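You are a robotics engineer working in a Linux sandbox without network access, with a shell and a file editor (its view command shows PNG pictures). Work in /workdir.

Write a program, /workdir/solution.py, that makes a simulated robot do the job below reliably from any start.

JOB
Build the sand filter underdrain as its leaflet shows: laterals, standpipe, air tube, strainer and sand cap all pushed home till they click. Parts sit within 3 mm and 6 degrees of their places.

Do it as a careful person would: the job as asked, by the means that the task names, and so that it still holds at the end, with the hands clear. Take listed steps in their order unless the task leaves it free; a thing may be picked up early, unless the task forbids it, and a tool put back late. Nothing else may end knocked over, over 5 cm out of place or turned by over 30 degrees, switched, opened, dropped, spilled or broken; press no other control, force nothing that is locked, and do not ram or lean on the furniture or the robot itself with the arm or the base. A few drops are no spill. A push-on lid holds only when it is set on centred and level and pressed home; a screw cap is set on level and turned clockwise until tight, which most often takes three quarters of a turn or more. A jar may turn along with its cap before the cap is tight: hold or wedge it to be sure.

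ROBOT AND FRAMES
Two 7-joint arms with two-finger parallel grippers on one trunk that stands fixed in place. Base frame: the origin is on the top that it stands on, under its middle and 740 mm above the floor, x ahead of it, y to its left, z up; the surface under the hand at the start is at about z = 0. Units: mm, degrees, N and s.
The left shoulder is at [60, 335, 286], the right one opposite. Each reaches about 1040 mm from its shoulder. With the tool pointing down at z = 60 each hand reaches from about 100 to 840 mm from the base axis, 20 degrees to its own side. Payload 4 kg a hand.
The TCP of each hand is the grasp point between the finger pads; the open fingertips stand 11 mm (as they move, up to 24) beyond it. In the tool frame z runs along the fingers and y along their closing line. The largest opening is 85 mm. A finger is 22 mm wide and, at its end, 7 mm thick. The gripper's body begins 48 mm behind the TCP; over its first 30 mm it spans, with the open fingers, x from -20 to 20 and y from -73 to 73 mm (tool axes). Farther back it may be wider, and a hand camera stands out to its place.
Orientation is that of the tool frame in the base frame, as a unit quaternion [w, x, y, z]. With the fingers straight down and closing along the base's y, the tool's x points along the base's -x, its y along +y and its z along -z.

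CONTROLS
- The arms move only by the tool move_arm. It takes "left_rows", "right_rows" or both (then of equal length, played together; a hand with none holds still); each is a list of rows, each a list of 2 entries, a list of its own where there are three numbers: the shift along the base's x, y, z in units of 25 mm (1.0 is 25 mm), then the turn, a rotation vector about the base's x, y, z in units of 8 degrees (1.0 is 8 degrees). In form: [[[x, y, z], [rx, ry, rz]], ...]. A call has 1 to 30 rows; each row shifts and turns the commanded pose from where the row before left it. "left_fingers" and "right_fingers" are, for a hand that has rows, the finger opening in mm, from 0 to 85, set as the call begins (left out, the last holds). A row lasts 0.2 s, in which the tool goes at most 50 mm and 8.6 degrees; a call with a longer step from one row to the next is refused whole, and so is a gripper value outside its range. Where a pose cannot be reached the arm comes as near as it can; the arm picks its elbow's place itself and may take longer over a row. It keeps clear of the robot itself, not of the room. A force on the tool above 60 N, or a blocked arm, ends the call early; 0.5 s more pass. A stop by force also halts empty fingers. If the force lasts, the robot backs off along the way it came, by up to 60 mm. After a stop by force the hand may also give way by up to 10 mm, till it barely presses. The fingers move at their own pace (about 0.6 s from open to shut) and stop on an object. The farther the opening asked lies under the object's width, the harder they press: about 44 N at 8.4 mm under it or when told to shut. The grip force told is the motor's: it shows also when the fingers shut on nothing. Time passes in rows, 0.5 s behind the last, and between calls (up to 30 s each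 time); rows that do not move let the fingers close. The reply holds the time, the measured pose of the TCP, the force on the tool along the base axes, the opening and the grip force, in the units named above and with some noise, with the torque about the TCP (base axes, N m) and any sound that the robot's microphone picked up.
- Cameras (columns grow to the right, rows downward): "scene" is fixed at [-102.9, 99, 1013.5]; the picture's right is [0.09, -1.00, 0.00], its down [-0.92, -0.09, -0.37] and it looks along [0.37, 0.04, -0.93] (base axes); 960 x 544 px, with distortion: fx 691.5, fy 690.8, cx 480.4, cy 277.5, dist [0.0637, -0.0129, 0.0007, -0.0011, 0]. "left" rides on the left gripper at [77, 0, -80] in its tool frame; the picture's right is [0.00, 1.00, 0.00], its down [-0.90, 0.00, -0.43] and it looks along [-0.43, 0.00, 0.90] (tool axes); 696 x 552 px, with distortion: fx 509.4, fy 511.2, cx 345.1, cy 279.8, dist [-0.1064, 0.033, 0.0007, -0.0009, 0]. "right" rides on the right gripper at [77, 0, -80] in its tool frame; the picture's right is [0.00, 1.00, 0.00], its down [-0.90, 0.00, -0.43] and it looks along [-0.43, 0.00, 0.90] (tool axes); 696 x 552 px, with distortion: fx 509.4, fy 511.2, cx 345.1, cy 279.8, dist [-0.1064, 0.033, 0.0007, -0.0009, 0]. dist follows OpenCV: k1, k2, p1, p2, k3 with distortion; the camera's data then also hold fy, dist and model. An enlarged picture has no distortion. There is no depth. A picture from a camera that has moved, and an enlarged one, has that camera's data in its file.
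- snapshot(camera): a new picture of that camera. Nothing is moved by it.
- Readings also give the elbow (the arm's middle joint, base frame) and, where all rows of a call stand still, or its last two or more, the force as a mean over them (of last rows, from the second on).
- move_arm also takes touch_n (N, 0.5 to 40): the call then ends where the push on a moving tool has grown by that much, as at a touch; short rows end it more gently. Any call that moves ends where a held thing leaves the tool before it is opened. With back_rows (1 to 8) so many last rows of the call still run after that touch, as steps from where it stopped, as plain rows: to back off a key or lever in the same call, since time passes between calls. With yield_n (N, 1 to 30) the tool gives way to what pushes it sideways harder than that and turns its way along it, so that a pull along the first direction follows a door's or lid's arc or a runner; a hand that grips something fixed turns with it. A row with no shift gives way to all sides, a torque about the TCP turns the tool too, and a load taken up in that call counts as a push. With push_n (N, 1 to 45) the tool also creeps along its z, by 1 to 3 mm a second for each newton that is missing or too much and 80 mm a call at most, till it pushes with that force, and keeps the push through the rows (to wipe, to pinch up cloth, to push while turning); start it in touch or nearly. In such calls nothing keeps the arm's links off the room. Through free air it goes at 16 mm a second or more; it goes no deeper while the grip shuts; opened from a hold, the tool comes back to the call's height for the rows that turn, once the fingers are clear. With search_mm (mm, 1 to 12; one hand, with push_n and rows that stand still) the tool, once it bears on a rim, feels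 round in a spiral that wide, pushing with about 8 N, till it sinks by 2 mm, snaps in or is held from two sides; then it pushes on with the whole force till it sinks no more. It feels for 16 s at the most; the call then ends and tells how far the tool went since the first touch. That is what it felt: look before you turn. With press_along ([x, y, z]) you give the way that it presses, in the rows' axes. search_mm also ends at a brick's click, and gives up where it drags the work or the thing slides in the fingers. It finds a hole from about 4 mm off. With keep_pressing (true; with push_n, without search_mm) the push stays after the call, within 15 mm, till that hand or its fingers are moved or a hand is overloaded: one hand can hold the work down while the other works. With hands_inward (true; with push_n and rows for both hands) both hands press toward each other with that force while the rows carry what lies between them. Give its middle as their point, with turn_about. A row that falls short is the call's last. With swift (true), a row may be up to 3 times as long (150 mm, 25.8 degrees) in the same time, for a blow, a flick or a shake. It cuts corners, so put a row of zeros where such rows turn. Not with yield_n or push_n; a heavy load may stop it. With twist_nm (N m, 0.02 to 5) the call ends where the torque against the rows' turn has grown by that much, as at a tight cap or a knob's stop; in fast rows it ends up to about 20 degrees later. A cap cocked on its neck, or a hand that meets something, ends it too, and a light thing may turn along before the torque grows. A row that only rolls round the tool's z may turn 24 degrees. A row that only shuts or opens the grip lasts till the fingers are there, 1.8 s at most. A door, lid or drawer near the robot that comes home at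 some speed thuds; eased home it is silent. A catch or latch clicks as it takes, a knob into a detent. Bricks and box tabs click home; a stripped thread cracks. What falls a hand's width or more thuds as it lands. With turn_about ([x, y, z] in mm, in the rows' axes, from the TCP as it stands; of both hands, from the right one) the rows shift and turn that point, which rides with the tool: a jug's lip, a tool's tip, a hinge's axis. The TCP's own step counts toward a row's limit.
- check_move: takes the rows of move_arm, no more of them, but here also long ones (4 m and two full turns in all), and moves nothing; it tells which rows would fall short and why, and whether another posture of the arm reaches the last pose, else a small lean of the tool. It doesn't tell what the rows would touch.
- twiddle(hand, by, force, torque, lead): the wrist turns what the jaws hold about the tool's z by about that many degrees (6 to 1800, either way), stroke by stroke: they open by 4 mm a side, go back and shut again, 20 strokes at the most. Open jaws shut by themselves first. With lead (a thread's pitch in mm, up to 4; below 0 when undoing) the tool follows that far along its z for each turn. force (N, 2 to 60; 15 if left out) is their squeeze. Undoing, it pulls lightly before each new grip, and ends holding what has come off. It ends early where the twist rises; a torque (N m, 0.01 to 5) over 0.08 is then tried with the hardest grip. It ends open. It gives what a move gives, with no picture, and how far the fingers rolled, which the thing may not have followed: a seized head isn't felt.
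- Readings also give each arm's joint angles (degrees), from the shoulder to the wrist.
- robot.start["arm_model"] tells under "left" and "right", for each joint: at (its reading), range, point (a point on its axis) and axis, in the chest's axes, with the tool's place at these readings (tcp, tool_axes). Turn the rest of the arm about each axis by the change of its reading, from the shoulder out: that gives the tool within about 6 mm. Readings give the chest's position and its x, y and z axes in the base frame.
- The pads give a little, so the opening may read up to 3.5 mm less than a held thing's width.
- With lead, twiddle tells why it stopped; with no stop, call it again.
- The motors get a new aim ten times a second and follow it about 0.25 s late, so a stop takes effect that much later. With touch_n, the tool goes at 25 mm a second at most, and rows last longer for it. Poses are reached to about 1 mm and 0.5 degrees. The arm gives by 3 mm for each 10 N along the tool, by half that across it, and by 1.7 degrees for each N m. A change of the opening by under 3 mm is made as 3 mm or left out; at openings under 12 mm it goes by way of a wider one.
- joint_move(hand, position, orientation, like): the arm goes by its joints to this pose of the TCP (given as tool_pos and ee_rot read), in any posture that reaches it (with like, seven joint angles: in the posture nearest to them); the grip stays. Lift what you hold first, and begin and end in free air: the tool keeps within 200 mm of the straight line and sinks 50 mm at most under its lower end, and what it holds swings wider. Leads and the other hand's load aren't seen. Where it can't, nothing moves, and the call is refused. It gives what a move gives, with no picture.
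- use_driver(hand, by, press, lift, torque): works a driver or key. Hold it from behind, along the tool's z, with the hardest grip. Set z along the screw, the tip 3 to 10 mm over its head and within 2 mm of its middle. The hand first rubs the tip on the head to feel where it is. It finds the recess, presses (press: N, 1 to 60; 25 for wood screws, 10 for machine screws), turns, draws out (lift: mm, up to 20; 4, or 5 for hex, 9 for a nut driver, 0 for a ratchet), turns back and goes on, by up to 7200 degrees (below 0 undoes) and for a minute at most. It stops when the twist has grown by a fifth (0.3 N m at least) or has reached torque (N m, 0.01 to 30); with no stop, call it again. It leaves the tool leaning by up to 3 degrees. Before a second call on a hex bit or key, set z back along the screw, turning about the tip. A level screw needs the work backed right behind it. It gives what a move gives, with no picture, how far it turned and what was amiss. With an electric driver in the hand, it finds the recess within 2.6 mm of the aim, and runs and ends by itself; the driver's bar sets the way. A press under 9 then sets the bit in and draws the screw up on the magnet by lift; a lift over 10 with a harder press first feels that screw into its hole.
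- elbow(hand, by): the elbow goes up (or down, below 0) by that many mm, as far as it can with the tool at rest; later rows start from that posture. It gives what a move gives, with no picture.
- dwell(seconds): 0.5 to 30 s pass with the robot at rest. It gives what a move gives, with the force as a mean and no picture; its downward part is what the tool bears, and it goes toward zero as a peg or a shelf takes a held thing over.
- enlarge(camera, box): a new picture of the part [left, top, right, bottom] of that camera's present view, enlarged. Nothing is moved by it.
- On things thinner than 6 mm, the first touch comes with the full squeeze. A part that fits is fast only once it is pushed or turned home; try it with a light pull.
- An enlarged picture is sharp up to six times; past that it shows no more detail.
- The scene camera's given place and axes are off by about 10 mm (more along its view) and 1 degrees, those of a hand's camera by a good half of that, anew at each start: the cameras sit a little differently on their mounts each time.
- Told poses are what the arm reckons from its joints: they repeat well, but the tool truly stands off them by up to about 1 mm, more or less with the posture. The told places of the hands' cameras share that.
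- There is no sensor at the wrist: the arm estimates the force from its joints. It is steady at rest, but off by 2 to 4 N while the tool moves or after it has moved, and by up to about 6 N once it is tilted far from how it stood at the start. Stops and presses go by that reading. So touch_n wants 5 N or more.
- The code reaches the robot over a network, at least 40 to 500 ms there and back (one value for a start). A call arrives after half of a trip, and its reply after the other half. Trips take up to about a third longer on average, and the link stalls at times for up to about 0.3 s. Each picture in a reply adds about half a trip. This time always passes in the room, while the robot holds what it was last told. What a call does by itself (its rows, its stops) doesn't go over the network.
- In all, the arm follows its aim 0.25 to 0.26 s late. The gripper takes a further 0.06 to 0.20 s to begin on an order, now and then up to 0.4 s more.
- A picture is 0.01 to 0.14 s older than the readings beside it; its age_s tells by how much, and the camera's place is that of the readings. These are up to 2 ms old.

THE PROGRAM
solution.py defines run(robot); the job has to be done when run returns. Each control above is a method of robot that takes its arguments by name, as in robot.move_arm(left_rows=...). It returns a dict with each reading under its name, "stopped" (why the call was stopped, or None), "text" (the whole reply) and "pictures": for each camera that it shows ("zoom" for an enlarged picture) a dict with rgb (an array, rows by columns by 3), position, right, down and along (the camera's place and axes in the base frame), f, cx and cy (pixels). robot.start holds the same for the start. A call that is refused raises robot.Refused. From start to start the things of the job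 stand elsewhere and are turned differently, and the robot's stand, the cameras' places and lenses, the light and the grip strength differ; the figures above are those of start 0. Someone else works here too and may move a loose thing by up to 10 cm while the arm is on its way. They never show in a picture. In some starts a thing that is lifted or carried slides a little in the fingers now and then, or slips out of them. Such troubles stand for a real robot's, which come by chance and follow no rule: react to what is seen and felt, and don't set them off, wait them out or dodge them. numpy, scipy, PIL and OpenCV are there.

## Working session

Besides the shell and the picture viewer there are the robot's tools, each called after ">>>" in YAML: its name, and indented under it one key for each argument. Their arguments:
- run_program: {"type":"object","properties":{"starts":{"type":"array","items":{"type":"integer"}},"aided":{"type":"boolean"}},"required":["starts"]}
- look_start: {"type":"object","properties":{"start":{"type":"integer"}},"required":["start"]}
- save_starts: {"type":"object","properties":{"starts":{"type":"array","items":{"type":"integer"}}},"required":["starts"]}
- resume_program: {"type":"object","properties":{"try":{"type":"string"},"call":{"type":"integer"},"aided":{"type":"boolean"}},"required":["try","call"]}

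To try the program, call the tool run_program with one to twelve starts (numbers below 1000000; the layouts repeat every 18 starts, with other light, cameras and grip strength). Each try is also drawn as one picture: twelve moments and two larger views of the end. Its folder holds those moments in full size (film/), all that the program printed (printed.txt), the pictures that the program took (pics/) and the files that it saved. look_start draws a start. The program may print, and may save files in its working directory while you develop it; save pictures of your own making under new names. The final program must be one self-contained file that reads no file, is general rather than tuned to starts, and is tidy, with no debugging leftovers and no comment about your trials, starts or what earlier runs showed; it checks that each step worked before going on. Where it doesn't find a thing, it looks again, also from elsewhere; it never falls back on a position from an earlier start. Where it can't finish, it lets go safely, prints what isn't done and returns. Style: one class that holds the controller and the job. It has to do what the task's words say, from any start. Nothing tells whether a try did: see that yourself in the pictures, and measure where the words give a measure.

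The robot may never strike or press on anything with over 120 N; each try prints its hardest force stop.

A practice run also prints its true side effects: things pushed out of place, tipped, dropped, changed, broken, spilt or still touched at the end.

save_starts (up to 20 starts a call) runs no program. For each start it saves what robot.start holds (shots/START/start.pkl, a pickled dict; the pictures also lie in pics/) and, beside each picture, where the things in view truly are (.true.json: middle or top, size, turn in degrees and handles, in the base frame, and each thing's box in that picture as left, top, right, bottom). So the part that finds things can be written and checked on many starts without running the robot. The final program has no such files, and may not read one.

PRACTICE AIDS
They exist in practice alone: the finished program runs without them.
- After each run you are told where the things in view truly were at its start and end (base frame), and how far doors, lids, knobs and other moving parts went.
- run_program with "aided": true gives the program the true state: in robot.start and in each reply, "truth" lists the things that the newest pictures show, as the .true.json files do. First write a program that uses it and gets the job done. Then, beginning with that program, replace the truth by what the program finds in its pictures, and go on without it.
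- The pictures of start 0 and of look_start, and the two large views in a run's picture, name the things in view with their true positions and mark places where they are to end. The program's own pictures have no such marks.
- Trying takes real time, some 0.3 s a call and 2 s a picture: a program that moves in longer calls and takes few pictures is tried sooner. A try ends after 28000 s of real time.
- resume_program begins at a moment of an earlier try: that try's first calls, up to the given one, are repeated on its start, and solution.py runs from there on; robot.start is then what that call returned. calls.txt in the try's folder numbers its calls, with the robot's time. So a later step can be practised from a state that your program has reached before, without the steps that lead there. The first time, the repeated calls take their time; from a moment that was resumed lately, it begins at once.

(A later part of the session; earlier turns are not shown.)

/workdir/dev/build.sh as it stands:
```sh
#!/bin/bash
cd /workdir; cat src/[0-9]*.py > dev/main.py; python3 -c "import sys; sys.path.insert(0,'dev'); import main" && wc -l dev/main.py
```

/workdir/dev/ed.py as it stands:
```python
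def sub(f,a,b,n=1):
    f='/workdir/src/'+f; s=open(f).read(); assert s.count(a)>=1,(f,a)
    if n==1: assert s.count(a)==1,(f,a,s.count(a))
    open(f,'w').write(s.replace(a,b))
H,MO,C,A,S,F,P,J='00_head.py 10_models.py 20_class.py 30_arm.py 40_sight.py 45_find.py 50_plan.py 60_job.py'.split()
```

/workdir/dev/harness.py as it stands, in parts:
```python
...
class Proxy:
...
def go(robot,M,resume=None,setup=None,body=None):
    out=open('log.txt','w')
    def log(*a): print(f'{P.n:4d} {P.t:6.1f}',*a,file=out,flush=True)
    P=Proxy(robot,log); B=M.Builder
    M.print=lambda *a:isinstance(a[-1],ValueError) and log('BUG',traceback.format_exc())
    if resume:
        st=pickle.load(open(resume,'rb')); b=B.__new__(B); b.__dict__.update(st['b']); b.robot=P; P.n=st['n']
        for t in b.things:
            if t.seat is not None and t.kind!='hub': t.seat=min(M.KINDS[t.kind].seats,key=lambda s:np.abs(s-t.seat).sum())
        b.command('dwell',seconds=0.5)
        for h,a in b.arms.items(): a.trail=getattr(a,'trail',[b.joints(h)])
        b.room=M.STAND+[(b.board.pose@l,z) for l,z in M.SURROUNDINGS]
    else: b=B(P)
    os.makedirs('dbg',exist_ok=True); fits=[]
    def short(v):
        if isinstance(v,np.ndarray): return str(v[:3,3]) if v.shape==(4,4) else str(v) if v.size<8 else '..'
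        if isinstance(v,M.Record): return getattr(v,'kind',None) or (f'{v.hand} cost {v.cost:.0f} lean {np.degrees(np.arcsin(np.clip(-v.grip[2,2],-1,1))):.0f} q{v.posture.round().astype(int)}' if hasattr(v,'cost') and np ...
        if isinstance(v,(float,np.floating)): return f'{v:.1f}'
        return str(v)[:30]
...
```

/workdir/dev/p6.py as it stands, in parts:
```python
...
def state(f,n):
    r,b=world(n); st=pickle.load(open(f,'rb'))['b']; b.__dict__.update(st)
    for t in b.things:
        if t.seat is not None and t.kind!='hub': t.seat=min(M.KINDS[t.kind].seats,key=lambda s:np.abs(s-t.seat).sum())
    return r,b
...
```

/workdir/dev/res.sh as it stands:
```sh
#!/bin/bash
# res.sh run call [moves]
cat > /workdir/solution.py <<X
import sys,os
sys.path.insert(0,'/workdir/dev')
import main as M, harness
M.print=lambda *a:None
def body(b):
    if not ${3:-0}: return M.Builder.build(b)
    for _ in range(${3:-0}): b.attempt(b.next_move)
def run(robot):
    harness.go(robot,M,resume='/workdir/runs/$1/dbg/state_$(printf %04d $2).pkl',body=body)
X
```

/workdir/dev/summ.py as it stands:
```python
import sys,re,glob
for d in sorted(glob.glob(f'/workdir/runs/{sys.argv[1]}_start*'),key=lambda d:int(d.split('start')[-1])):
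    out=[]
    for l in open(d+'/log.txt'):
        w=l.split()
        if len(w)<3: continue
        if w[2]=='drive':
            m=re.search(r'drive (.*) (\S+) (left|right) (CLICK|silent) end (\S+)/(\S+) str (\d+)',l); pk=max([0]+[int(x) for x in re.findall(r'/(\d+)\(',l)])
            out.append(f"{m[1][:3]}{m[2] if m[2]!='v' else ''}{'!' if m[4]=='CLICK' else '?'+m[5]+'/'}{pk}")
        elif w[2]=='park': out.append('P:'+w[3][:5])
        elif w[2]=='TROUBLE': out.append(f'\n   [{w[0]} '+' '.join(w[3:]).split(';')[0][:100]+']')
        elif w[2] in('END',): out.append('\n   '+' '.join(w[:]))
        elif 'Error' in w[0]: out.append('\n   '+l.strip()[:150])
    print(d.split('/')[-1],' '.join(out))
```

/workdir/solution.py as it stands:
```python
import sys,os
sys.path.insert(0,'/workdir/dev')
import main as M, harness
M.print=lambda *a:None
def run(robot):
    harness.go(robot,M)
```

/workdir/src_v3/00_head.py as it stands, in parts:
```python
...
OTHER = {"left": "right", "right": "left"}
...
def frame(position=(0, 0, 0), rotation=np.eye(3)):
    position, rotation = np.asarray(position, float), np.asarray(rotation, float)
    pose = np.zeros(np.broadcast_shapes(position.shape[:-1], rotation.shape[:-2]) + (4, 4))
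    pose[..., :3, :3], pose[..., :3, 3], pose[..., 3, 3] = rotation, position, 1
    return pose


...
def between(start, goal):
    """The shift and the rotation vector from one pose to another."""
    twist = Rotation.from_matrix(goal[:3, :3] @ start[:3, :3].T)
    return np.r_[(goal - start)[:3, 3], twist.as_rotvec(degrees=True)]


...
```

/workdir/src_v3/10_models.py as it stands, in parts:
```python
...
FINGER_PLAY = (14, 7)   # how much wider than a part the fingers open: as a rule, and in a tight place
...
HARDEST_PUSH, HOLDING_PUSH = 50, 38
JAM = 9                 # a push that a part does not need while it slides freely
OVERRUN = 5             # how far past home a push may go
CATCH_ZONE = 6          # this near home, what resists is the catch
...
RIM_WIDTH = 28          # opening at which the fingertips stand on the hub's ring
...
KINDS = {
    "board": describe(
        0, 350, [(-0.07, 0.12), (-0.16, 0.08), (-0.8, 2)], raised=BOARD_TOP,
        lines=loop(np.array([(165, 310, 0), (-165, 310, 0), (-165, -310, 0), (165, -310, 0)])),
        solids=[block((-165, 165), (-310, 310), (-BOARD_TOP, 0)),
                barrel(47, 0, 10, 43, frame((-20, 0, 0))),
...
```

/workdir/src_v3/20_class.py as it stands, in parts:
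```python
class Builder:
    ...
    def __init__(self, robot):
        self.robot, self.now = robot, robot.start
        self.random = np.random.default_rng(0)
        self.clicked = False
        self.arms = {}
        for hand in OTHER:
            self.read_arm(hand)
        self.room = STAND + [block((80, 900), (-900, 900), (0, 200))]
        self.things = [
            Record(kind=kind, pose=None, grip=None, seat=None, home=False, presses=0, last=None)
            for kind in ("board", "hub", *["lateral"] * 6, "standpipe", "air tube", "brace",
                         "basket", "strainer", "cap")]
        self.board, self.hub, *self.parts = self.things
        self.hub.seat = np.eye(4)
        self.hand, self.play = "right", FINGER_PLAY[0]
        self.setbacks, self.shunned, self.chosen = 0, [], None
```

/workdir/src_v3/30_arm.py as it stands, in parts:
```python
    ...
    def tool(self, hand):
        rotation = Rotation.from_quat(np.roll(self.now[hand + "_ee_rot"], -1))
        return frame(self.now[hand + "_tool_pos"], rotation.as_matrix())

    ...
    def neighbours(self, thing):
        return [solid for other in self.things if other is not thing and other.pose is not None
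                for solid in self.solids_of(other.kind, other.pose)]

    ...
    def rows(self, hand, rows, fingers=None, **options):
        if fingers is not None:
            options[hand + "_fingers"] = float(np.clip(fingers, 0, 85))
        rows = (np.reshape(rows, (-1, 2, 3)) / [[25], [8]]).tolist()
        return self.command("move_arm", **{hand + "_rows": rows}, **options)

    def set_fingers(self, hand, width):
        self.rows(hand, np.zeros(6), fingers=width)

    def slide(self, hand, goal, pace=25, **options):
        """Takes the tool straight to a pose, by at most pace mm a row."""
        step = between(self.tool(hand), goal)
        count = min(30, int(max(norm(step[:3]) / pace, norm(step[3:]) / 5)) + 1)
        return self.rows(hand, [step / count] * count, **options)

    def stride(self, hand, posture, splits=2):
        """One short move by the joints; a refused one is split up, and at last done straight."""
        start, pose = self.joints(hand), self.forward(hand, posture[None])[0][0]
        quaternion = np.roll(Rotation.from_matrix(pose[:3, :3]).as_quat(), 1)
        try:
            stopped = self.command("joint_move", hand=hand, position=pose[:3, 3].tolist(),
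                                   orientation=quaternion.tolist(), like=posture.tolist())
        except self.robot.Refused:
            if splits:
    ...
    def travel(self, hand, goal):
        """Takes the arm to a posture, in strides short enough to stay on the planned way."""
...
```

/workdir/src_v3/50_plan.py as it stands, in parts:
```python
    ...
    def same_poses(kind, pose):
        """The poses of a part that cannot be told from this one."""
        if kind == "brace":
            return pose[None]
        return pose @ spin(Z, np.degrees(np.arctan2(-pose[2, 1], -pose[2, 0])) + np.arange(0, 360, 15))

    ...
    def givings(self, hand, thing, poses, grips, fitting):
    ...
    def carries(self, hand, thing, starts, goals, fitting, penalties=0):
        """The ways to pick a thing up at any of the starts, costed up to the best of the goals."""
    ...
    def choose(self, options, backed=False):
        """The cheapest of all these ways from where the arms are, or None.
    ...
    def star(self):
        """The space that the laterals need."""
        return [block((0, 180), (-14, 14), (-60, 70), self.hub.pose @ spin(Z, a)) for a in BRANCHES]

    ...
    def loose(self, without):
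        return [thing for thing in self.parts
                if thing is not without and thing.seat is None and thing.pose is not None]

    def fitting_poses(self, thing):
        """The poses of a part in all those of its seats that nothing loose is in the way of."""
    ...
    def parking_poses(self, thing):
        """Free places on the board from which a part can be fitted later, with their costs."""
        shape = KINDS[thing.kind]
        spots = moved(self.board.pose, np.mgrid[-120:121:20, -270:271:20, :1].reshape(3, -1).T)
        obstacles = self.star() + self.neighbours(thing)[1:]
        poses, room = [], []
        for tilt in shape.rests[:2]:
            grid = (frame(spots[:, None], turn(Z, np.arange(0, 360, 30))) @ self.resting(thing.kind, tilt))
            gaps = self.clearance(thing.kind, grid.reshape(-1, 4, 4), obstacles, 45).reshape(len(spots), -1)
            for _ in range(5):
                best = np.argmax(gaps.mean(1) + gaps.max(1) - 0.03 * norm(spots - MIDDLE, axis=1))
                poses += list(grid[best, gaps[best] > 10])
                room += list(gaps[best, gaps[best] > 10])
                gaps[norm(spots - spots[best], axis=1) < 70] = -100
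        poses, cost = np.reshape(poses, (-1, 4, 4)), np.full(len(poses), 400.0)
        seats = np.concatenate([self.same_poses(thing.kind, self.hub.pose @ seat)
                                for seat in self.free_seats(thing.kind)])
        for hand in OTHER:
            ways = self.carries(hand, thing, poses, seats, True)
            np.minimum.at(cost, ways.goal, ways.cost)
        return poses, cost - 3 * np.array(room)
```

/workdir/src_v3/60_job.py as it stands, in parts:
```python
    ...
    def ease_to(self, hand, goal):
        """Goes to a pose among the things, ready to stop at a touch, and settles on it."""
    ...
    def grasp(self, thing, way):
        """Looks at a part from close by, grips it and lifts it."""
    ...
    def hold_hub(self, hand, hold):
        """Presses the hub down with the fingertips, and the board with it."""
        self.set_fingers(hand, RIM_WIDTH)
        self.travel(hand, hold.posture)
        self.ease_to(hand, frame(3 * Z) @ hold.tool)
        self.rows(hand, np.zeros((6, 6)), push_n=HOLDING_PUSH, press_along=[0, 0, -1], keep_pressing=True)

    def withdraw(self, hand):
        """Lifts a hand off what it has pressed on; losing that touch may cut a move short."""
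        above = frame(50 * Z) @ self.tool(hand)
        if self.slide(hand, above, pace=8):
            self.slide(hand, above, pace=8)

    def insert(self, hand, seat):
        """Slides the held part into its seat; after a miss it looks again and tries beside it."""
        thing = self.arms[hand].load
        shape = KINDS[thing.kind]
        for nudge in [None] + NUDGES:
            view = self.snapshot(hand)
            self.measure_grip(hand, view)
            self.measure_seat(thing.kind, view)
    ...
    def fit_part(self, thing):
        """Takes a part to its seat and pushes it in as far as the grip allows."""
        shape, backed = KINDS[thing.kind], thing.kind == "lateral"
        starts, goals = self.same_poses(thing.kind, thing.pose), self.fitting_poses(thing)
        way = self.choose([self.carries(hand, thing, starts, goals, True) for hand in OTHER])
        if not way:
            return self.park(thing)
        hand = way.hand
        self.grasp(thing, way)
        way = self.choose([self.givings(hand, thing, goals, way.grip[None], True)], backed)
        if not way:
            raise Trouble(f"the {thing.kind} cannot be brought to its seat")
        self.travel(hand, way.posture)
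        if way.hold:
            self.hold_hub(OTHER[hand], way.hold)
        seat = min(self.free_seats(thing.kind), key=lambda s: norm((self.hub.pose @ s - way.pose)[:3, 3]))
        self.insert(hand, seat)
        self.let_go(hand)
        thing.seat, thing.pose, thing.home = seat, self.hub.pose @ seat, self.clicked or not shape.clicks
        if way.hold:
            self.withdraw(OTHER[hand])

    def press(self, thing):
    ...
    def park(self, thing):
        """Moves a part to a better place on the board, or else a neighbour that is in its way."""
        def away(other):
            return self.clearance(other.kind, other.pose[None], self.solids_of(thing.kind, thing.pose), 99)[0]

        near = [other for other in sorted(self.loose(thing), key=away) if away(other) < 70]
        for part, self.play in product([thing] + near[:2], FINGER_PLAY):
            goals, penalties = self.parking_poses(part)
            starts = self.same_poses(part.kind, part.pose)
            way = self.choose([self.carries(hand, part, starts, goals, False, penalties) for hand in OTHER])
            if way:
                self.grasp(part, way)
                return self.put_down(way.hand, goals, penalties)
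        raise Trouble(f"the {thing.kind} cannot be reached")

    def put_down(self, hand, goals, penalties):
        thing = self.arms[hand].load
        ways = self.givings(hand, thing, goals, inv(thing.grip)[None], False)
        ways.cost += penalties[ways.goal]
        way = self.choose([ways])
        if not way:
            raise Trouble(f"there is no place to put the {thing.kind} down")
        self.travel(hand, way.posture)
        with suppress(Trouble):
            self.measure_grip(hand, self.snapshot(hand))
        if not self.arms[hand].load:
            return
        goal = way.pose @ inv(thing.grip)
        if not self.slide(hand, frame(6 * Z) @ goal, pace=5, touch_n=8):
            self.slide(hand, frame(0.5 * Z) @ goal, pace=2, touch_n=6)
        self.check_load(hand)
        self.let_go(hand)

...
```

```bash
cd /workdir; python3 dev/summ.py 029 | cut -c1-260 | grep -v "^029_start231"; sed -n 20,75p runs/029_start216/log.txt | cut -c1-220
```

```text
029_start216 P:brace 
   [70 there is no place to put the brace down] 
   [72 in recover there is no place to put the brace down] 
   [74 in recover there is no place to put the brace down] 
   [76 in recover there is no place to put the brace down] P:brace 
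   [97 the right arm was stopped on its way: stopped (right hand): the held thing left the tool] P:brace P:baske P:strai P:cap lat90!29 
   [325 the lateral is not in the fingers] 
   [410 the left hand was stopped in row 1 (right hand): the held thing left the tool] lat213!20 lat33!31 lat332!23 lat272?-5.8/28 PRE272?-5.1/31 PRE272!27 lat152?0.9/9 PRE152!32 sta!25 air!15 bra?-0.2/10 bas?0.3/11 str!5 cap!19 
   1233 2034.3 END cpu 240 undone []
029_start217 P:brace P:baske 
   [89 the basket is not where it was] P:baske P:cap lat90!24 lat210!21 lat35!19 lat275!21 lat155?1.3/12 PRE155!15 P:later lat335!32 sta!15 air!8 bra?0.0/10 bas?0.7/12 str?10.2/17 str?10.3/13 str!18 cap!22 
   976 1445.6 END cpu 143 undone []
029_start218 P:baske lat30!32 lat150?0.8/12 PRE150!26 lat90!20 lat269!17 lat329?0.2/14 PRE329?-5.6/1 
   [489 the lateral is not in its seat] lat330?14.6/0 lat330?-6.0/24 PRE331!30 lat210!22 sta!17 air!7 bra?0.0/11 bas?0.3/10 str!11 cap!16 
   1039 1807.4 END cpu 88 undone []
029_start219 P:brace P:strai lat90!33 lat210!19 lat30!24 lat270!28 lat330!17 lat150?1.4/11 PRE150!28 sta!21 air!13 bra?-0.3/12 bas?0.0/10 str!12 cap!24 
   890 1396.4 END cpu 89 undone []
029_start220 P:brace 
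   [89 the brace is not in the fingers] P:brace P:baske P:strai P:cap lat30!27 lat90!27 lat272!26 lat332!22 lat212!23 lat151?-0.0/10 PRE151!15 sta!27 air!10 bra?-0.0/9 bas?1.3/10 str!11 cap!21 
   1004 1506.5 END cpu 167 undone []
029_start223 P:baske P:strai P:cap lat30!22 lat92!23 lat271!17 lat331!23 lat211!36 lat152?-4.8/13 PRE152!14 sta!36 air!11 P:brace bra?-0.0/12 bas?1.8/10 str!10 cap!11 
   944 1622.4 END cpu 119 undone []
029_start224 P:brace P:strai P:cap lat30!25 lat89!20 lat269!21 lat329!26 lat148?0.3/10 PRE149!22 lat209?1.2/14 PRE209!25 sta!23 air!16 bra?-0.2/9 bas?-0.0/10 str!12 cap!18 
   937 1687.2 END cpu 117 undone []
029_start225 P:brace P:baske P:strai P:cap lat30!24 lat90!36 lat270!16 lat330!33 lat209!36 lat149?0.4/9 PRE148!30 sta!23 air!9 bra?-0.1/10 bas?0.4/10 str!13 cap!11 
   945 1405.2 END cpu 139 undone []
029_start228 P:brace P:baske P:strai lat30!31 lat270!22 lat330!22 lat210!30 lat90?-0.7/11 PRE91!28 lat150?1.1/10 PRE150!19 sta!31 air!13 bra?-0.1/12 bas?0.9/9 str!12 cap!25 
   983 1461.3 END cpu 126 undone []
029_start230 P:brace P:strai P:cap lat30!22 lat90!25 lat270!27 lat330!27 lat210!32 lat151?0.5/11 PRE151!24 sta!26 air!13 bra?0.1/10 bas?0.2/11 str!7 cap!25 
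   945 1524.0 END cpu 111 undone []
   [189 the left hand was stopped in row 8 (right hand): the held thing left the tool] P:strai lat156?1.4/11 PRE157!20 lat37!24 lat217!23 lat277!30 P:later P:later P:later P:later P:later P:later 
   [685 the left hand was stopped in row 6 (left hand): the force on the tool changed by as much as was aske] P:later P:later P:later P:later 
   [780 the lateral is not where it was] P:later P:later P:later P:later P:later P:later P:later P:later P:later P:later P:later P:later P:later P:later P:later P:later P:later P:later P:later P:later P:later P:later P:later P:later P:later P:later P:later P:l
   1852 3083.2 END cpu 376 undone ['lateral', 'standpipe', 'air tube', 'brace', 'basket', 'strainer', 'cap']
029_start232 P:brace P:baske P:cap 
   [132 the cap is not in the fingers] P:cap lat30!24 P:strai lat269!14 lat88!22 lat330!23 lat210!25 lat149?1.2/10 PRE149!26 sta!32 air!17 bra?-0.1/10 bas?0.7/11 P:strai str!6 cap!20 
   1026 1521.5 END cpu 161 undone []
  56   92.8   settle basket 0.88 1.00 [433.8 -25.2   8.5] [ 0. -0.  1.] err [-0.2 -1.2 -0.5] tilt 0.1/0
  57   92.8   settle strainer 0.90 1.00 [486.9 178.2  17. ] [-0.2 -1.   0. ] err [-0.2 -1.5  0. ] tilt 89.9/90
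  58   92.8   settle cap 0.90 1.00 [213.  189.2   8.6] [0. 0. 1.] err [ 0.  -0.7 -0.4] tilt 0.1/0
  58   92.8 park brace
  58   92.8 grasp brace right cost 28 lean 75 q[ 62  42   0  86 -10  64 -29]
  64  128.7   settle brace 0.81 1.00 [219.6  94.4   8.4] [0. 0. 1.] err [ 1.4  0.  -0.6] tilt 0.2/0
  70  138.3   lifted w 40.7
  70  138.3 put_down right .. ..
  70  138.3 TROUBLE there is no place to put the brace down
  70  138.3 recover
  72  140.8 put_down right .. ..
  72  140.8 TROUBLE in recover there is no place to put the brace down
  72  140.8 recover
  74  146.7 put_down right .. ..
  74  146.7 TROUBLE in recover there is no place to put the brace down
  74  146.7 recover
  76  152.5 put_down right .. ..
  76  152.5 TROUBLE in recover there is no place to put the brace down
  77  158.8   STOP move_arm stopped in row 12 (right hand): the force on the tool changed by as much as was asked at [218.3  92.8  33.7]
  79  161.9 ==== next_move
  84  167.6   settle strainer 0.89 1.00 [488.3 178.1  17. ] [-0.2 -1.   0. ] err [-0.8 -0.5  0.1] tilt 89.8/90
  84  167.6   track 0.97 hub [320.  109.7   9. ] lost []
  84  167.6 park brace
  84  167.6 grasp brace right cost 39 lean 50 q[ 84  49 -27  97  57  75  27]
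  90  190.7   settle brace 0.81 1.00 [220.3  93.1   8.6] [-0. -0.  1.] err [ 2.  -0.2 -0.5] tilt 0.3/0
  96  200.4   lifted w 39.5
  96  200.4 put_down right .. ..
  97  201.3   STOP joint_move stopped (right hand): the held thing left the tool at [210.5  94.8  84.5]
  97  201.3 TROUBLE the right arm was stopped on its way: stopped (right hand): the held thing left the tool; the commanded pose is now the measured one
  97  201.3 recover
 100  204.8 ==== next_move
 105  213.4   settle strainer 0.91 1.00 [488.6 177.7  17. ] [-0.2 -1.   0. ] err [-0.5 -1.   0.1] tilt 89.8/90
 105  213.4   track 0.97 hub [320.3 109.4   9. ] lost ['brace']
 106  213.4   settle brace 0.79 1.00 [216.4  92.1   8.7] [0. 0. 1.] err [ 0.1  0.1 -0.3] tilt 0.2/0
 106  213.4 park brace
 106  213.4 grasp brace left cost 46 lean 75 q[ 74  23   0 128  21  39  45]
 120  251.1   settle brace 0.78 0.97 [215.6  92.1   8.8] [-0. -0.  1.] err [-0.7  0.1 -0.3] tilt 0.4/0
 126  261.3   lifted w 40.7
 126  261.3 put_down left .. ..
 129  264.7   grip [0.77, 0.77] d [ 0.7  0.7 -0.  -0.2 -0.1 -0.2] err [ 0.2 -0.5 -0.2] tilt 0.3/0
 133  271.9 ==== next_move
 139  281.3   settle lateral 0.55 0.66 [211.5 289.3  26.5] [0. 1. 0.] err [-0.1 -0.7 -0.1] tilt 89.7/90
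 140  281.3   settle lateral 0.51 1.00 [263.8 288.9  26.5] [0. 1. 0.] err [ 0.2 -1.1 -0.1] tilt 89.6/90
 141  281.3   settle lateral 0.50 1.00 [315.9 288.5  26.6] [0. 1. 0.] err [ 0.2 -1.5 -0.1] tilt 89.7/90
 142  281.3   settle lateral 0.57 1.00 [367.9 288.2  26.5] [0. 1. 0.] err [ 0.2 -1.8 -0.2] tilt 89.7/90
 143  281.3   settle lateral 0.58 0.97 [420.  287.8  26.5] [0. 1. 0.] err [ 0.2 -2.2 -0.2] tilt 89.7/90
 144  281.3   settle lateral 0.61 0.93 [471.9 287.3  26.8] [0. 1. 0.] err [ 0.2 -2.7 -0.1] tilt 89.9/90
 145  281.3   settle strainer 0.84 1.00 [487.6 176.2  17.1] [-0.2 -1.   0. ] err [-1.5 -2.4  0.1] tilt 89.8/90
 145  281.3   track 0.93 hub [319.1 108.3   9. ] lost []
 145  281.3 park basket
 145  281.3 grasp basket left cost -39 lean 90 q[  43   38    0   87    0   55 -100]
 152  317.1   settle basket 0.84 1.00 [433.3 -25.6   9.2] [-0.  0.  1.] err [-0.7 -1.5  0.2] tilt 0.2/0
 158  326.3   lifted w 52.8
 158  326.3 put_down left .. ..
 161  329.0   grip [0.76, 0.76] d [ 0.4 -1.  -0.1  0.1  0.  -0. ] err [-1.1 -0.3  0.3] tilt 0.1/0
 165  336.4 ==== next_move
```

```bash
cd /workdir/dev; cat ed.py; python3 - <<'E'
from ed import *
sub(A,'''        """Takes the tool straight to a pose, by at most pace mm a row."""
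        step = between(self.tool(hand), goal)
        count = min(30, int(max(norm(step[:3]) / pace, norm(step[3:]) / 5)) + 1)
        return self.rows(hand, [step / count] * count, **options)
''','''        """Takes the tool straight to a pose, by at most pace mm a row.

        A call also ends where empty fingers lose touch with what they press on; then it goes on.
        """
        harmless = [f"({side} hand): the held thing left" for side in OTHER if not self.arms[side].load]
        for _ in range(3):
            step = between(self.tool(hand), goal)
            count = min(30, int(max(norm(step[:3]) / pace, norm(step[3:]) / 5)) + 1)
            stopped = self.rows(hand, [step / count] * count, **options)
            if not any(words in str(stopped) for words in harmless):
                break
        return stopped
''')
sub(J,'''        """Presses the hub down with the fingertips, and the board with it."""
        self.set_fingers(hand, RIM_WIDTH)
        self.travel(hand, hold.posture)
        self.ease_to(hand, frame(3 * Z) @ hold.tool)
        self.rows(hand, np.zeros((6, 6)), push_n=HOLDING_PUSH, press_along=[0, 0, -1], keep_pressing=True)

    def withdraw(self, hand):
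        """Lifts a hand off what it has pressed on; losing that touch may cut a move short."""
        above = frame(50 * Z) @ self.tool(hand)
        if self.slide(hand, above, pace=8):
            self.slide(hand, above, pace=8)
''','''        """Presses the hub down with the fingertips, and the board with it.

        The arm yields askew, which would take them off the ring; each step undoes that.
        """
        self.set_fingers(hand, RIM_WIDTH)
        self.travel(hand, hold.posture)
        self.ease_to(hand, frame(3 * Z) @ hold.tool)
        unloaded = self.force(hand)
        for _ in range(12):
            force, step = self.force(hand) - unloaded, between(self.tool(hand), hold.tool)
            if force[2] > HOLDING_PUSH - 2 or step[2] > OVERRUN:
                break
            step[:2] += GIVE / 2 * force[:2]
            step[2] = -min(3, GIVE * (HOLDING_PUSH - force[2]))
            self.rows(hand, [step / 2] * 2)

    def withdraw(self, hand):
        self.slide(hand, frame(50 * Z) @ self.tool(hand), pace=8)
''')
sub(H if 'OVERRUN = 5' in open(H).read() else MO,'''OVERRUN = 5 ''','''GIVE = 0.3              # mm that the arm yields to a push of 1 N
OVERRUN = 5 ''')
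sub(J,'''        ways = self.givings(hand, thing, goals, inv(thing.grip)[None], False)
        ways.cost += penalties[ways.goal]
        way = self.choose([ways])
        if not way:
            raise''','''        for above in (0, 2, 6, 15):    # the fingertips may stand out under the part
            ways = self.givings(hand, thing, frame(above * Z) @ goals, inv(thing.grip)[None], False)
            ways.cost += penalties[ways.goal]
            way = self.choose([ways])
            if way:
                break
        else:
            raise''')
sub(J,'''        goal = way.pose @ inv(thing.grip)
''','''        goal = frame(-above * Z) @ way.pose @ inv(thing.grip)
''')
E
grep -n "parking_poses\|def park" -r ../src
```

```text
def sub(f,a,b,n=1):
    f='/workdir/src/'+f; s=open(f).read(); assert s.count(a)>=1,(f,a)
    if n==1: assert s.count(a)==1,(f,a,s.count(a))
    open(f,'w').write(s.replace(a,b))
H,MO,C,A,S,F,P,J='00_head.py 10_models.py 20_class.py 30_arm.py 40_sight.py 45_find.py 50_plan.py 60_job.py'.split()
../src/50_plan.py:154:    def parking_poses(self, thing):
../src/60_job.py:230:    def park(self, thing):
../src/60_job.py:237:            goals, penalties = self.parking_poses(part)
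../src/60_job.py:302:                goals, penalties = self.parking_poses(arm.load)Traceback (most recent call last):
  File "<stdin>", line 49, in <module>
FileNotFoundError: [Errno 2] No such file or directory: '00_head.py'
```

```bash
cd /workdir/dev; python3 - <<'E'
from ed import *
sub(MO,'''OVERRUN = 5 ''','''GIVE = 0.3              # mm that the arm yields to a push of 1 N
OVERRUN = 5 ''')
sub(J,'''        ways = self.givings(hand, thing, goals, inv(thing.grip)[None], False)
        ways.cost += penalties[ways.goal]
        way = self.choose([ways])
        if not way:
            raise''','''        for above in (0, 2, 6, 15):    # the fingertips may stand out under the part
            ways = self.givings(hand, thing, frame(above * Z) @ goals, inv(thing.grip)[None], False)
            ways.cost += penalties[ways.goal]
            way = self.choose([ways])
            if way:
                break
        else:
            raise''')
sub(J,'''        goal = way.pose @ inv(thing.grip)
''','''        goal = frame(-above * Z) @ way.pose @ inv(thing.grip)
''')
sub(J,'''        shape, backed = KINDS[thing.kind], thing.kind == "lateral"
        starts, goals = self.same_poses(thing.kind, thing.pose), self.fitting_poses(thing)
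        way = self.choose([self.carries(hand, thing, starts, goals, True) for hand in OTHER])
        if not way:
            return self.park(thing)
''','''        shape, backed = KINDS[thing.kind], thing.kind == "lateral"
        goals, way = self.fitting_poses(thing), self.way_to_fit(thing)
        if not way:
            return self.park(self.culprit(thing) if thing.parkings or not len(goals) else thing)
''')
sub(P,'''    def parking_poses(self, thing):''','''    def way_to_fit(self, thing):
        starts, goals = self.same_poses(thing.kind, thing.pose), self.fitting_poses(thing)
        return self.choose([self.carries(hand, thing, starts, goals, True) for hand in OTHER])

    def culprit(self, thing):
        """A loose part that keeps this one from being fitted, or else this one itself.

        The loose parts are thought away one after another, till there is a way.
        """
        for other in self.loose(thing)[-1:]:
            pose, other.pose = other.pose, None
            found = other if self.way_to_fit(thing) else self.culprit(thing)
            other.pose = pose
            return found
        return thing

    def parking_poses(self, thing):''')
sub(J,'''        for part, self.play in product([thing] + near[:2], FINGER_PLAY):
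''','''        movable = [part for part in [thing] + near[:2] if part.parkings < 6]
        for part, self.play in product(movable, FINGER_PLAY):
''')
sub(J,'''                self.grasp(part, way)
                return self.put_down(way.hand, goals, penalties)
''','''                self.grasp(part, way)
                self.put_down(way.hand, goals, penalties)
                part.parkings += 1
                return
''')
sub(C,'''Record(kind=kind, pose=None, grip=None, seat=None, home=False, presses=0, last=None)''','''Record(kind=kind, pose=None, last=None, grip=None, seat=None, home=False, presses=0, parkings=0)''')
E
python3 - <<'E'
s=open('/workdir/dev/harness.py').read()
s=s.replace("        for t in b.things:\n            if t.seat","        for t in b.things:\n            t.parkings=getattr(t,'parkings',0)\n            if t.seat")
open('/workdir/dev/harness.py','w').write(s)
s=open('/workdir/dev/p6.py').read()
s=s.replace("    for t in b.things:\n        if t.seat","    for t in b.things:\n        t.parkings=getattr(t,'parkings',0)\n        if t.seat")
open('/workdir/dev/p6.py','w').write(s)
E
bash build.sh; cat > p9.py <<'E'
from p6 import *
r,b=state('../runs/029_start231/dbg/state_0535.pkl',15)
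th=[t for t in b.parts if t.kind=='lateral' and t.seat is None][0]
t=time.time(); c=b.culprit(th); print(c.kind,time.time()-t)
goals,pen=b.parking_poses(c); print(len(goals),np.sort(pen)[:10])
starts=b.same_poses(c.kind,c.pose)
way=b.choose([b.carries(h,c,starts,goals,False,pen) for h in OTHER]); print(way,time.time()-t)
for g,p in zip(goals,pen): print(g[:3,3].round(),g[:3,2].round(1),p.round())
E
python3 p9.py
```

```text
1668 dev/main.py
air tube 1.8160896301269531
12 [ -6.4  -3.6  -3.4   9.4  17.   22.6  24.8  51.3  76.9 122.1]
namespace(hand='right', pose=array([[ -0. ,   1. ,   0. , 490. ],
       [  0. ,   0. ,  -1. ,   1.9],
       [ -1. ,  -0. ,  -0. ,  27.2],
       [  0. ,   0. ,   0. ,   1. ]]), grip=array([[  0.,   0.,   1., -21.],
       [  0.,   1.,   0.,   0.],
       [ -1.,   0.,   0., 116.],
       [  0.,   0.,   0.,   1.]]), posture=array([26.4, 35. , -0. , 95.3, -0.2, 49.6, 64.1]), hold=None, cost=np.float64(106.67489118450251)) 3.539490222930908
[106. 312.  14.] [1. 0. 0.] -4.0
[338. 312.  14.] [-1.  0.  0.] 303.0
[186. 312.  14.] [1. 0. 0.] -3.0
[418. 312.  14.] [-1.  0.  0.] 122.0
[ 107. -148.   14.] [1. 0. 0.] 9.0
[ 339. -148.   14.] [-1.  0.  0.] 23.0
[346. 213.  14.] [1. 0. 0.] 51.0
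[361. 155.  14.] [0.9 0.5 0. ] 77.0
[578. 213.  14.] [-1.  0.  0.] -6.0
[562. 271.  14.] [-0.9 -0.5  0. ] 358.0
[ 208. -168.   14.] [1. 0. 0.] 25.0
[ 440. -168.   14.] [-1.  0.  0.] 17.0
```

```bash
cd /workdir/dev; python3 - <<'E'
from ed import *
sub(P,'''obstacles = self.star() + self.neighbours(thing)[1:]''','''obstacles = self.star() + self.room[1:] + self.neighbours(thing)[1:]    # all but table and board''')
E
bash build.sh; python3 p9.py | tail -14; cat p2.py; bash res.sh 029_start231 145 5
```

```text
1668 dev/main.py
6 [ -3.5   9.4  17.   22.6  24.8 120.8]
namespace(hand='right', pose=array([[ -0. ,   1. ,   0. , 490. ],
       [  0. ,   0. ,  -1. ,   1.9],
       [ -1. ,  -0. ,  -0. ,  27.2],
       [  0. ,   0. ,   0. ,   1. ]]), grip=array([[  0.,   0.,   1., -21.],
       [  0.,   1.,   0.,   0.],
       [ -1.,   0.,   0., 116.],
       [  0.,   0.,   0.,   1.]]), posture=array([26.4, 35. , -0. , 95.3, -0.2, 49.6, 64.1]), hold=None, cost=np.float64(104.50545799671607)) 3.3420259952545166
[166. 312.  14.] [1. 0. 0.] -3.0
[398. 312.  14.] [-1.  0.  0.] 121.0
[ 107. -148.   14.] [1. 0. 0.] 9.0
[ 339. -148.   14.] [-1.  0.  0.] 23.0
[ 208. -168.   14.] [1. 0. 0.] 25.0
[ 440. -168.   14.] [-1.  0.  0.] 17.0
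from world import *
import sys
def dry(n,weak):
    r,b=world(n); log=[]
    def grasp(thing,way):
        b.take_turn(way,KINDS[thing.kind].width+b.play); thing.last=way.pose
        b.slide(way.hand,way.pose@way.grip); b.set_fingers(way.hand,KINDS[thing.kind].width)
        b.arms[way.hand].load,thing.grip,thing.pose=thing,inv(way.grip),None; b.slide(way.hand,frame(50*Z)@b.tool(way.hand))
        log.append(f"{thing.kind[:5]}:{way.hand[0]}{np.degrees(np.arcsin(-way.grip[2,2])):.0f}/{way.cost:.0f}"+'T'*(b.play<10))
    def drive(hand,home,axis,depth,limit):
        b.slide(hand,home); st=b.strength(hand,b.joints(hand)[None],axis[None])[0]; th=b.arms[hand].load
        if not th: log.append(f"p:{hand[0]}{np.degrees(np.arcsin(np.clip(-b.tool(hand)[:3,2]@axis,-1,1))):.0f}")
        log[-1]+=(f">{np.degrees(np.arctan2(axis[1],axis[0]))%360:.0f}" if axis[2]<.5 else '')+f"({min(st,99):.0f})"+('WEAK' if axis[2]<.5 and not held[0] else '')
        b.clicked=not th or (not weak and limit>20 and (axis[2]>.5 or held[0])); held[0]=0; return 0,50
    held=[0]; hh=b.hold_hub
    def hold_hub(h,o): hh(h,o); held[0]=1
    b.hold_hub=hold_hub
    pd=b.put_down
    def put_down(hand,g,p):
        th=b.arms[hand].load; pd(hand,g,p); log[-1]+=f">P{(th.pose-b.hub.pose)[:2,3].round().astype(int)}"
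    b.grasp,b.drive,b.put_down=grasp,drive,put_down
    b.measure_grip=b.measure_seat=lambda *a:None; b.snapshot=lambda h:None
    b.look_over=lambda h:(b.rest(OTHER[h]),b.aim_camera(h,np.array(VIEWPOINTS[0][0]),560,(0,20,-20),SLANTS))
    rt=b.route
    def route(hand,goal):
        try: return rt(hand,goal)
        except Trouble:
            import traceback; ends=np.array([b.joints(hand),goal]); g=b.gaps(hand,ends,b.carried_balls(hand),b.solids())
            print('NOWAY',[f.name for f in traceback.extract_stack()[-5:-1]],hand,ends.round(),g.min(1),g.argmin(1),b.forward(hand,ends)[0][:,:3,3],b.forward(hand,ends)[0][:,:3,2],'other',b.joints(OTHER[hand]).round(),b.tool(OTHER[hand])[:3,3])
            print(b.gaps(hand,np.linspace(*ends,20),b.carried_balls(hand),b.solids()).min(1)); raise
    b.route=route
    t0=time.time()
    for _ in range(35):
        if not b.pending(): break
        try: b.next_move()
        except Trouble as e: log.append("TROUBLE "+str(e)); pickle.dump({k:v for k,v in b.__dict__.items() if not callable(v) and k!='robot'},open(f'/tmp/tr{n}.pkl','wb')); b.setbacks+=2; b.shunned+=[b.chosen]; assert b.setbacks<7
        else: b.setbacks,b.shunned=0,[]
    print(n,f'sim {r.t:.0f} cpu {time.time()-t0:.0f}',' '.join(log),flush=True)
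for n in map(int,sys.argv[2:]): dry(n,int(sys.argv[1]))
```

>>> resume_program:
  try: "029_start231"
  call: 145
  aided: true

```text
start 231: the simulator could not run this start; take another
```

```bash
cd /workdir; ls runs | tail -4; ls runs/030* 2>/dev/null | head; cat solution.py
```

```text
029_start228
029_start230
029_start231
029_start232
import sys,os
sys.path.insert(0,'/workdir/dev')
import main as M, harness
M.print=lambda *a:None
def body(b):
    if not 5: return M.Builder.build(b)
    for _ in range(5): b.attempt(b.next_move)
def run(robot):
    harness.go(robot,M,resume='/workdir/runs/029_start231/dbg/state_0145.pkl',body=body)
```

```bash
cd /workdir; ls runs/029_start232/dbg | grep state | head -9; ls runs/029_start223/dbg | grep state | head -7;  bash dev/res.sh 029_start232 $(ls runs/029_start232/dbg | grep state | sed 's/state_0*//;s/.pkl//' | awk '$1<201' | tail -1) 7; tail -2 solution.py
```

```text
state_0050.pkl
state_0086.pkl
state_0113.pkl
state_0135.pkl
state_0163.pkl
state_0231.pkl
state_0263.pkl
state_0329.pkl
state_0396.pkl
state_0042.pkl
state_0078.pkl
state_0103.pkl
state_0128.pkl
state_0189.pkl
state_0253.pkl
state_0321.pkl
def run(robot):
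    harness.go(robot,M,resume='/workdir/runs/029_start232/dbg/state_0163.pkl',body=body)
```

>>> resume_program:
  try: "029_start232"
  call: 163
  aided: true

```text
start 232: the program ran to its end; ended at 897 s after 443 calls; force stops 0; side effects: none; picture: runs/031_start232/film.png
truly, at the start (base frame, mm): tube brace middle [133.0, 86.0, 15.0], turned 106.0 degrees; diffuser basket middle [404.0, 219.0, 34.0], turned 24.0 degrees; slotted lateral middle [162.0, 352.0, 27.0], turned 0.0 degrees; slotted lateral middle [214.0, 352.0, 27.0], turned 0.0 degrees; slotted lateral middle [266.0, 352.0, 27.0], turned 0.0 degrees; slotted lateral middle [318.0, 352.0, 27.0], turned 0.0 degrees; slotted lateral middle [370.0, 352.0, 27.0], turned 0.0 degrees; slotted lateral middle [422.0, 352.0, 27.0], turned 0.0 degrees; grey standpipe middle [270.0, -172.0, 31.0], turned -90.0 degrees; air tube middle [439.0, -66.0, 27.0], turned 180.0 degrees; air strainer middle [221.0, -46.0, 17.0], turned 164.0 degrees; sand cap middle [320.0, 20.0, 18.0], turned 55.0 degrees; underdrain leaflet middle [569.0, 10.0, 133.0], turned -90.0 degrees; vacuum head leaflet middle [569.0, 440.0, 133.0], turned -90.0 degrees; underdrain hub middle [270.0, 110.0, 44.0], turned -90.0 degrees; underdrain board middle [290.0, 110.0, 14.0], turned -90.0 degrees
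truly, at the end (base frame, mm): tube brace middle [358.0, -72.0, 15.0], turned 30.0 degrees; diffuser basket middle [350.0, 239.0, 34.0], turned 33.0 degrees; slotted lateral middle [272.0, 17.0, 39.0], turned -179.0 degrees; slotted lateral middle [352.0, 64.0, 39.0], turned 61.0 degrees; slotted lateral middle [350.0, 157.0, 39.0], turned 121.0 degrees; slotted lateral middle [192.0, 62.0, 39.0], turned -59.0 degrees; slotted lateral middle [270.0, 201.0, 39.0], turned 1.0 degrees; slotted lateral middle [423.0, 352.0, 27.0], turned 0.0 degrees; grey standpipe middle [271.0, -172.0, 31.0], turned -90.0 degrees; air tube middle [439.0, -66.0, 27.0], turned 180.0 degrees; air strainer middle [188.0, -41.0, 17.0], turned 0.0 degrees; sand cap middle [190.0, 240.0, 18.0], turned 28.0 degrees; underdrain hub middle [271.0, 109.0, 44.0], turned -89.0 degrees; underdrain board middle [291.0, 110.0, 14.0], turned -90.0 degrees; underdrain leaflet middle [569.0, 10.0, 133.0], turned -90.0 degrees; vacuum head leaflet middle [569.0, 440.0, 133.0], turned -90.0 degrees
truly, parts that move: kitchen scale tare button slides from 0 (shut) to 2 (open) mm: -0 at the start, -0 to -0 on the way, -0 at the end
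END t 896.8
```

```bash
cd /workdir; grep -E "holding|drive|STOP|TROUBLE|BUG" runs/031_start232/log.txt | cut -c1-260; grep -E "holding" runs/029_start232/log.txt | cut -c1-160
```

```text
 209  350.3   holding F [ 2.1  0.9 38. ] at [267.  110.4 104.8] [ 0.5  0.  -0.9] planned [266.7 109.9 104.9]
 235  375.3   drive lateral 30 left CLICK end -0.3/25 str 50 : 14.7/1(1.0,1) 12.3/2(0.8,1) 1.5/4(0.3,0) 1.4/9(0.4,0) 1.2/12(0.6,3) 1.1/17(0.5,4) 1.1/19(0.8,4) 0.7/24(0.7,4) -0.1/25(0.8,5) -0.3/3(1.0,0)
 312  490.7   holding F [-0.1 -6.  38.8] at [269.3 111.4 103.1] [ 0. -0. -1.] planned [268.3 111.4 103. ]
 336  514.0   drive lateral 270 left CLICK end -0.9/17 str 55 : 14.7/1(0.6,2) 11.6/1(0.2,2) 0.7/7(0.3,1) 0.6/10(0.1,1) 0.5/15(0.1,1) -0.8/17(0.2,3) -0.8/2(0.1,6)
 339  518.6   STOP move_arm stopped in row 4 (right hand): the held thing left the tool at [266.3 107.7 106.1]
 386  592.8   STOP move_arm stopped in row 2 (right hand): the held thing left the tool at [267.5 115.5 102.8]
 391  598.8   holding F [-1.6  3.  24.6] at [268.3 112.7 102.5] [ 0.  0. -1.] planned [268.3 111.6 103. ]
 416  622.8   drive lateral 330 left CLICK end -0.2/22 str 44 : 15.2/1(1.0,1) 12.5/2(0.5,2) 1.4/4(0.3,1) 1.4/9(0.2,1) 1.2/13(0.1,1) 1.2/18(0.1,1) 1.0/22(0.1,0) -0.3/22(0.3,1) -0.3/1(0.4,3)
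 470  720.5   holding F [-5.4  5.4 37.9] at [270.6 112.7 104.6] [-0.5  0.  -0.9] planned [270.6 111.2 104.9]
 495  745.0   drive lateral 210 left CLICK end -0.4/24 str 50 : 14.9/2(0.5,1) 12.2/1(0.5,1) 1.3/4(0.5,1) 1.2/9(0.5,2) 1.1/13(0.6,5) 0.9/19(0.7,5) 0.7/21(1.3,5) -0.3/24(1.2,6) -0.4/2(1.3,2)
 553  823.7   drive lateral 91 right silent end 1.0/10 str 59 : 15.0/1(0.5,1) 12.4/2(0.5,2) 1.2/4(0.3,3) 1.2/7(0.4,3) 1.1/10(0.9,3) 2.1/1(1.0,2)
 586  874.3   holding F [-2.7 -5.3 39.8] at [269.8 108.3 102.4] [ 0. -0. -1.] planned [270.1 108.9 103. ]
 602  890.8   drive PRESS 91 left CLICK end -0.7/22 str 66 : 1.8/2(0.4,1) 1.2/4(1.2,1) 1.1/8(1.1,1) 0.4/13(0.8,1) 0.0/18(1.6,2) -0.7/22(1.3,2) -0.1/4(2.0,2)
 605  895.2   STOP move_arm stopped in row 5 (right hand): the held thing left the tool at [268.7 104.5 113.9]
 201  344.9   holding F [ 3.2  4.9 27.7] at [268.2 118.4 102.6] [ 0.5  0.  -0.9] planned [266.6 109.6 104.9]
 301  485.4   holding F [ -1.2 -11.2  38.6] at [269.4 110.8 103. ] [ 0.  0. -1.] planned [268.1 111.1 103. ]
 369  579.2   holding F [-3.7  5.3 10.3] at [266.6 117.2  86.1] [ 0.  0. -1.] planned [268.8 112.8 103. ]
 440  682.9   holding F [-4.8 -9.1 38.1] at [270.2 113.4 102.9] [ 0.  0. -1.] planned [269.6 113.2 103. ]
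 510  797.1   holding F [-3.7 15.5 29.3] at [269.4 125.4  98.9] [-0.5  0.  -0.9] planned [272.3 112.6 104.9]
 625  965.3   holding F [-3.3 -8.9 38.3] at [272.6 111.6 102.9] [ 0.  0. -1.] planned [271.8 109.6 103. ]
```

```bash
cd /workdir/dev; python3 - <<'E'
from ed import *
sub(J,'''        unloaded = self.force(hand)
        for _ in range(12):
            force, step''','''        unloaded, hold.ordered = self.force(hand), np.zeros(6)
        for _ in range(20):
            force, step''')
sub(J,'''            step[2] = -min(3, GIVE * (HOLDING_PUSH - force[2]))
            self.rows(hand, [step / 2] * 2)
''','''            step[2] = -min(2, GIVE * (HOLDING_PUSH - force[2]))
            hold.ordered = np.zeros(6) if self.rows(hand, [step / 2] * 2) else hold.ordered + step

    def release_hub(self, hand, hold):
        self.rows(hand, [-hold.ordered / 4] * 4)
        self.withdraw(hand)
''')
sub(J,'''            self.withdraw(OTHER[hand])
''','''            self.release_hub(OTHER[hand], way.hold)
''',2)
E
bash build.sh; bash res.sh 029_start231 535 0; grep -n "lat329\|drive lateral 329" -B12 -A22 ../runs/029_start218/log.txt | cut -c1-250
```

```text
1672 dev/main.py
92- 382  668.1   track 0.92 0.65 0.61 0.66 0.82 0.98 0.73 0.83 0.93 0.96 hub [271.1  61.3   9. ] lost []
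93- 382  668.1 fit_part lateral
94- 382  668.1 grasp lateral left cost 171 lean 25 q[-23  27   0 126 -34  43 141]
95- 392  690.9   settle lateral 0.74 1.00 [371.3 241.8  26.8] [-0.  1.  0.] err [-1.   0.8  0.4] tilt 89.4/90
96- 398  701.6   lifted w 24.6
97- 413  731.9   holding F [-3.6 -9.5 36.8] at [268.5  62.4 104.6] [ 0.5 -0.2 -0.9] planned [268.9  62.1 104.9]
98- 413  731.9 insert left [ 26. -15.  30.]
99- 415  733.2   grip [0.73, 0.73] d [ 1.5  0.3  0.3 -0.   0.7  0.1] err [-1.1  0.6  0.1] tilt 91.1/91
100- 415  733.2   seat [0.71] d [ 0.3  0.3  0.7  0.1 -0.1 -0.1] err [-0.6  0.6  0.7] tilt 0.1/0
101- 420  740.1   grip [0.77, 0.77] d [ 0.2 -0.3 -0.2 -0.  -0.1  0. ] err [-1.4  1.5 -0. ] tilt 89.8/90
102- 420  740.1   seat [0.79] d [ 0.5  0.2  0.5  0.  -0.1 -0.1] err [-0.1  0.8  1.2] tilt 0.3/0
103- 436  761.3   STOP move_arm stopped in row 1 (right hand): the held thing left the tool at [349.5  14.4  53.7]
104: 436  761.3   drive lateral 329 left silent end 0.2/14 str 43 : 16.2/-0(0.3,0) 14.0/-1(0.4,0) 11.6/-1(0.4,1) 0.8/7(1.1,4) 0.5/11(1.2,5) 0.4/14(1.1,6) -0.5/2(0.5,2)
105- 439  766.9   STOP move_arm stopped in row 5 (right hand): the held thing left the tool at [268.7  61.8 106.3]
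106- 440  768.6 ==== next_move
107- 452  801.1   track 0.92 0.64 0.71 0.77 0.98 0.81 0.84 0.97 hub [270.   62.6   9. ] lost []
108- 452  801.1 press lateral
109- 471  844.0   holding F [-4.8  4.5 37.7] at [270.7  60.8 102.5] [ 0.  0. -1.] planned [270.   62.6 103. ]
110- 473  845.3   seat [] d [0. 0. 0. 0. 0. 0.] err [-1.   1.6  0. ] tilt 0.0/0
111- 485  862.2   drive PRESS 329 right silent end -5.6/3 str 80 : 1.1/0(0.4,1) -1.4/1(0.2,1)
112- 488  867.9   STOP move_arm stopped in row 2 (left hand): the held thing left the tool at [270.3  61.3 102.5]
113- 489  870.1 TROUBLE the lateral is not in its seat
114- 489  870.1 recover
115- 491  872.8 ==== next_move
116- 502  897.9   track 0.89 0.66 0.77 0.78 0.98 0.81 0.83 0.98 hub [271.1  60.7   9. ] lost ['lateral']
117- 503  897.9   settle lateral 0.65 0.83 [298.3  43.3  31.7] [ 0.9 -0.5  0. ] err [-2.7  0.9  2.1] tilt 87.8/97
118- 503  897.9 fit_part lateral
119- 503  897.9 grasp lateral right cost 84 lean 35 q[ 12  49 -27  86 -10  65 123]
120- 511  920.6   settle lateral 0.88 0.90 [301.9  41.5  38.3] [ 0.9 -0.5 -0.1] err [ 0.4 -1.2 -0. ] tilt 95.9/97
121- 520  935.4   lifted w 24.6
122- 532  956.8   holding F [ 0.7  6.9 34.6] at [274.6  59.9 101.6] [ 0. -0. -1.] planned [271.1  60.7 103. ]
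123- 532  956.8 insert right [ 26. -15.  30.]
124- 534  958.1   grip [0.79, 0.78] d [ 0.6  0.5 -0.7 -0.   1.1  0.1] err [ 0.4 -0.6 -0.4] tilt 91.4/91
125- 534  958.1   seat [0.67] d [ 1.2 -0.8 -0.4  0.1 -0.1  0.5] err [ 0.3 -1.1 -0.4] tilt 0.1/0
126- 538  963.9   grip [0.79, 0.78] d [-0.  -0.2  0.1  0.   0.  -0. ] err [-0.4 -0.4 -0.5] tilt 90.1/90
```

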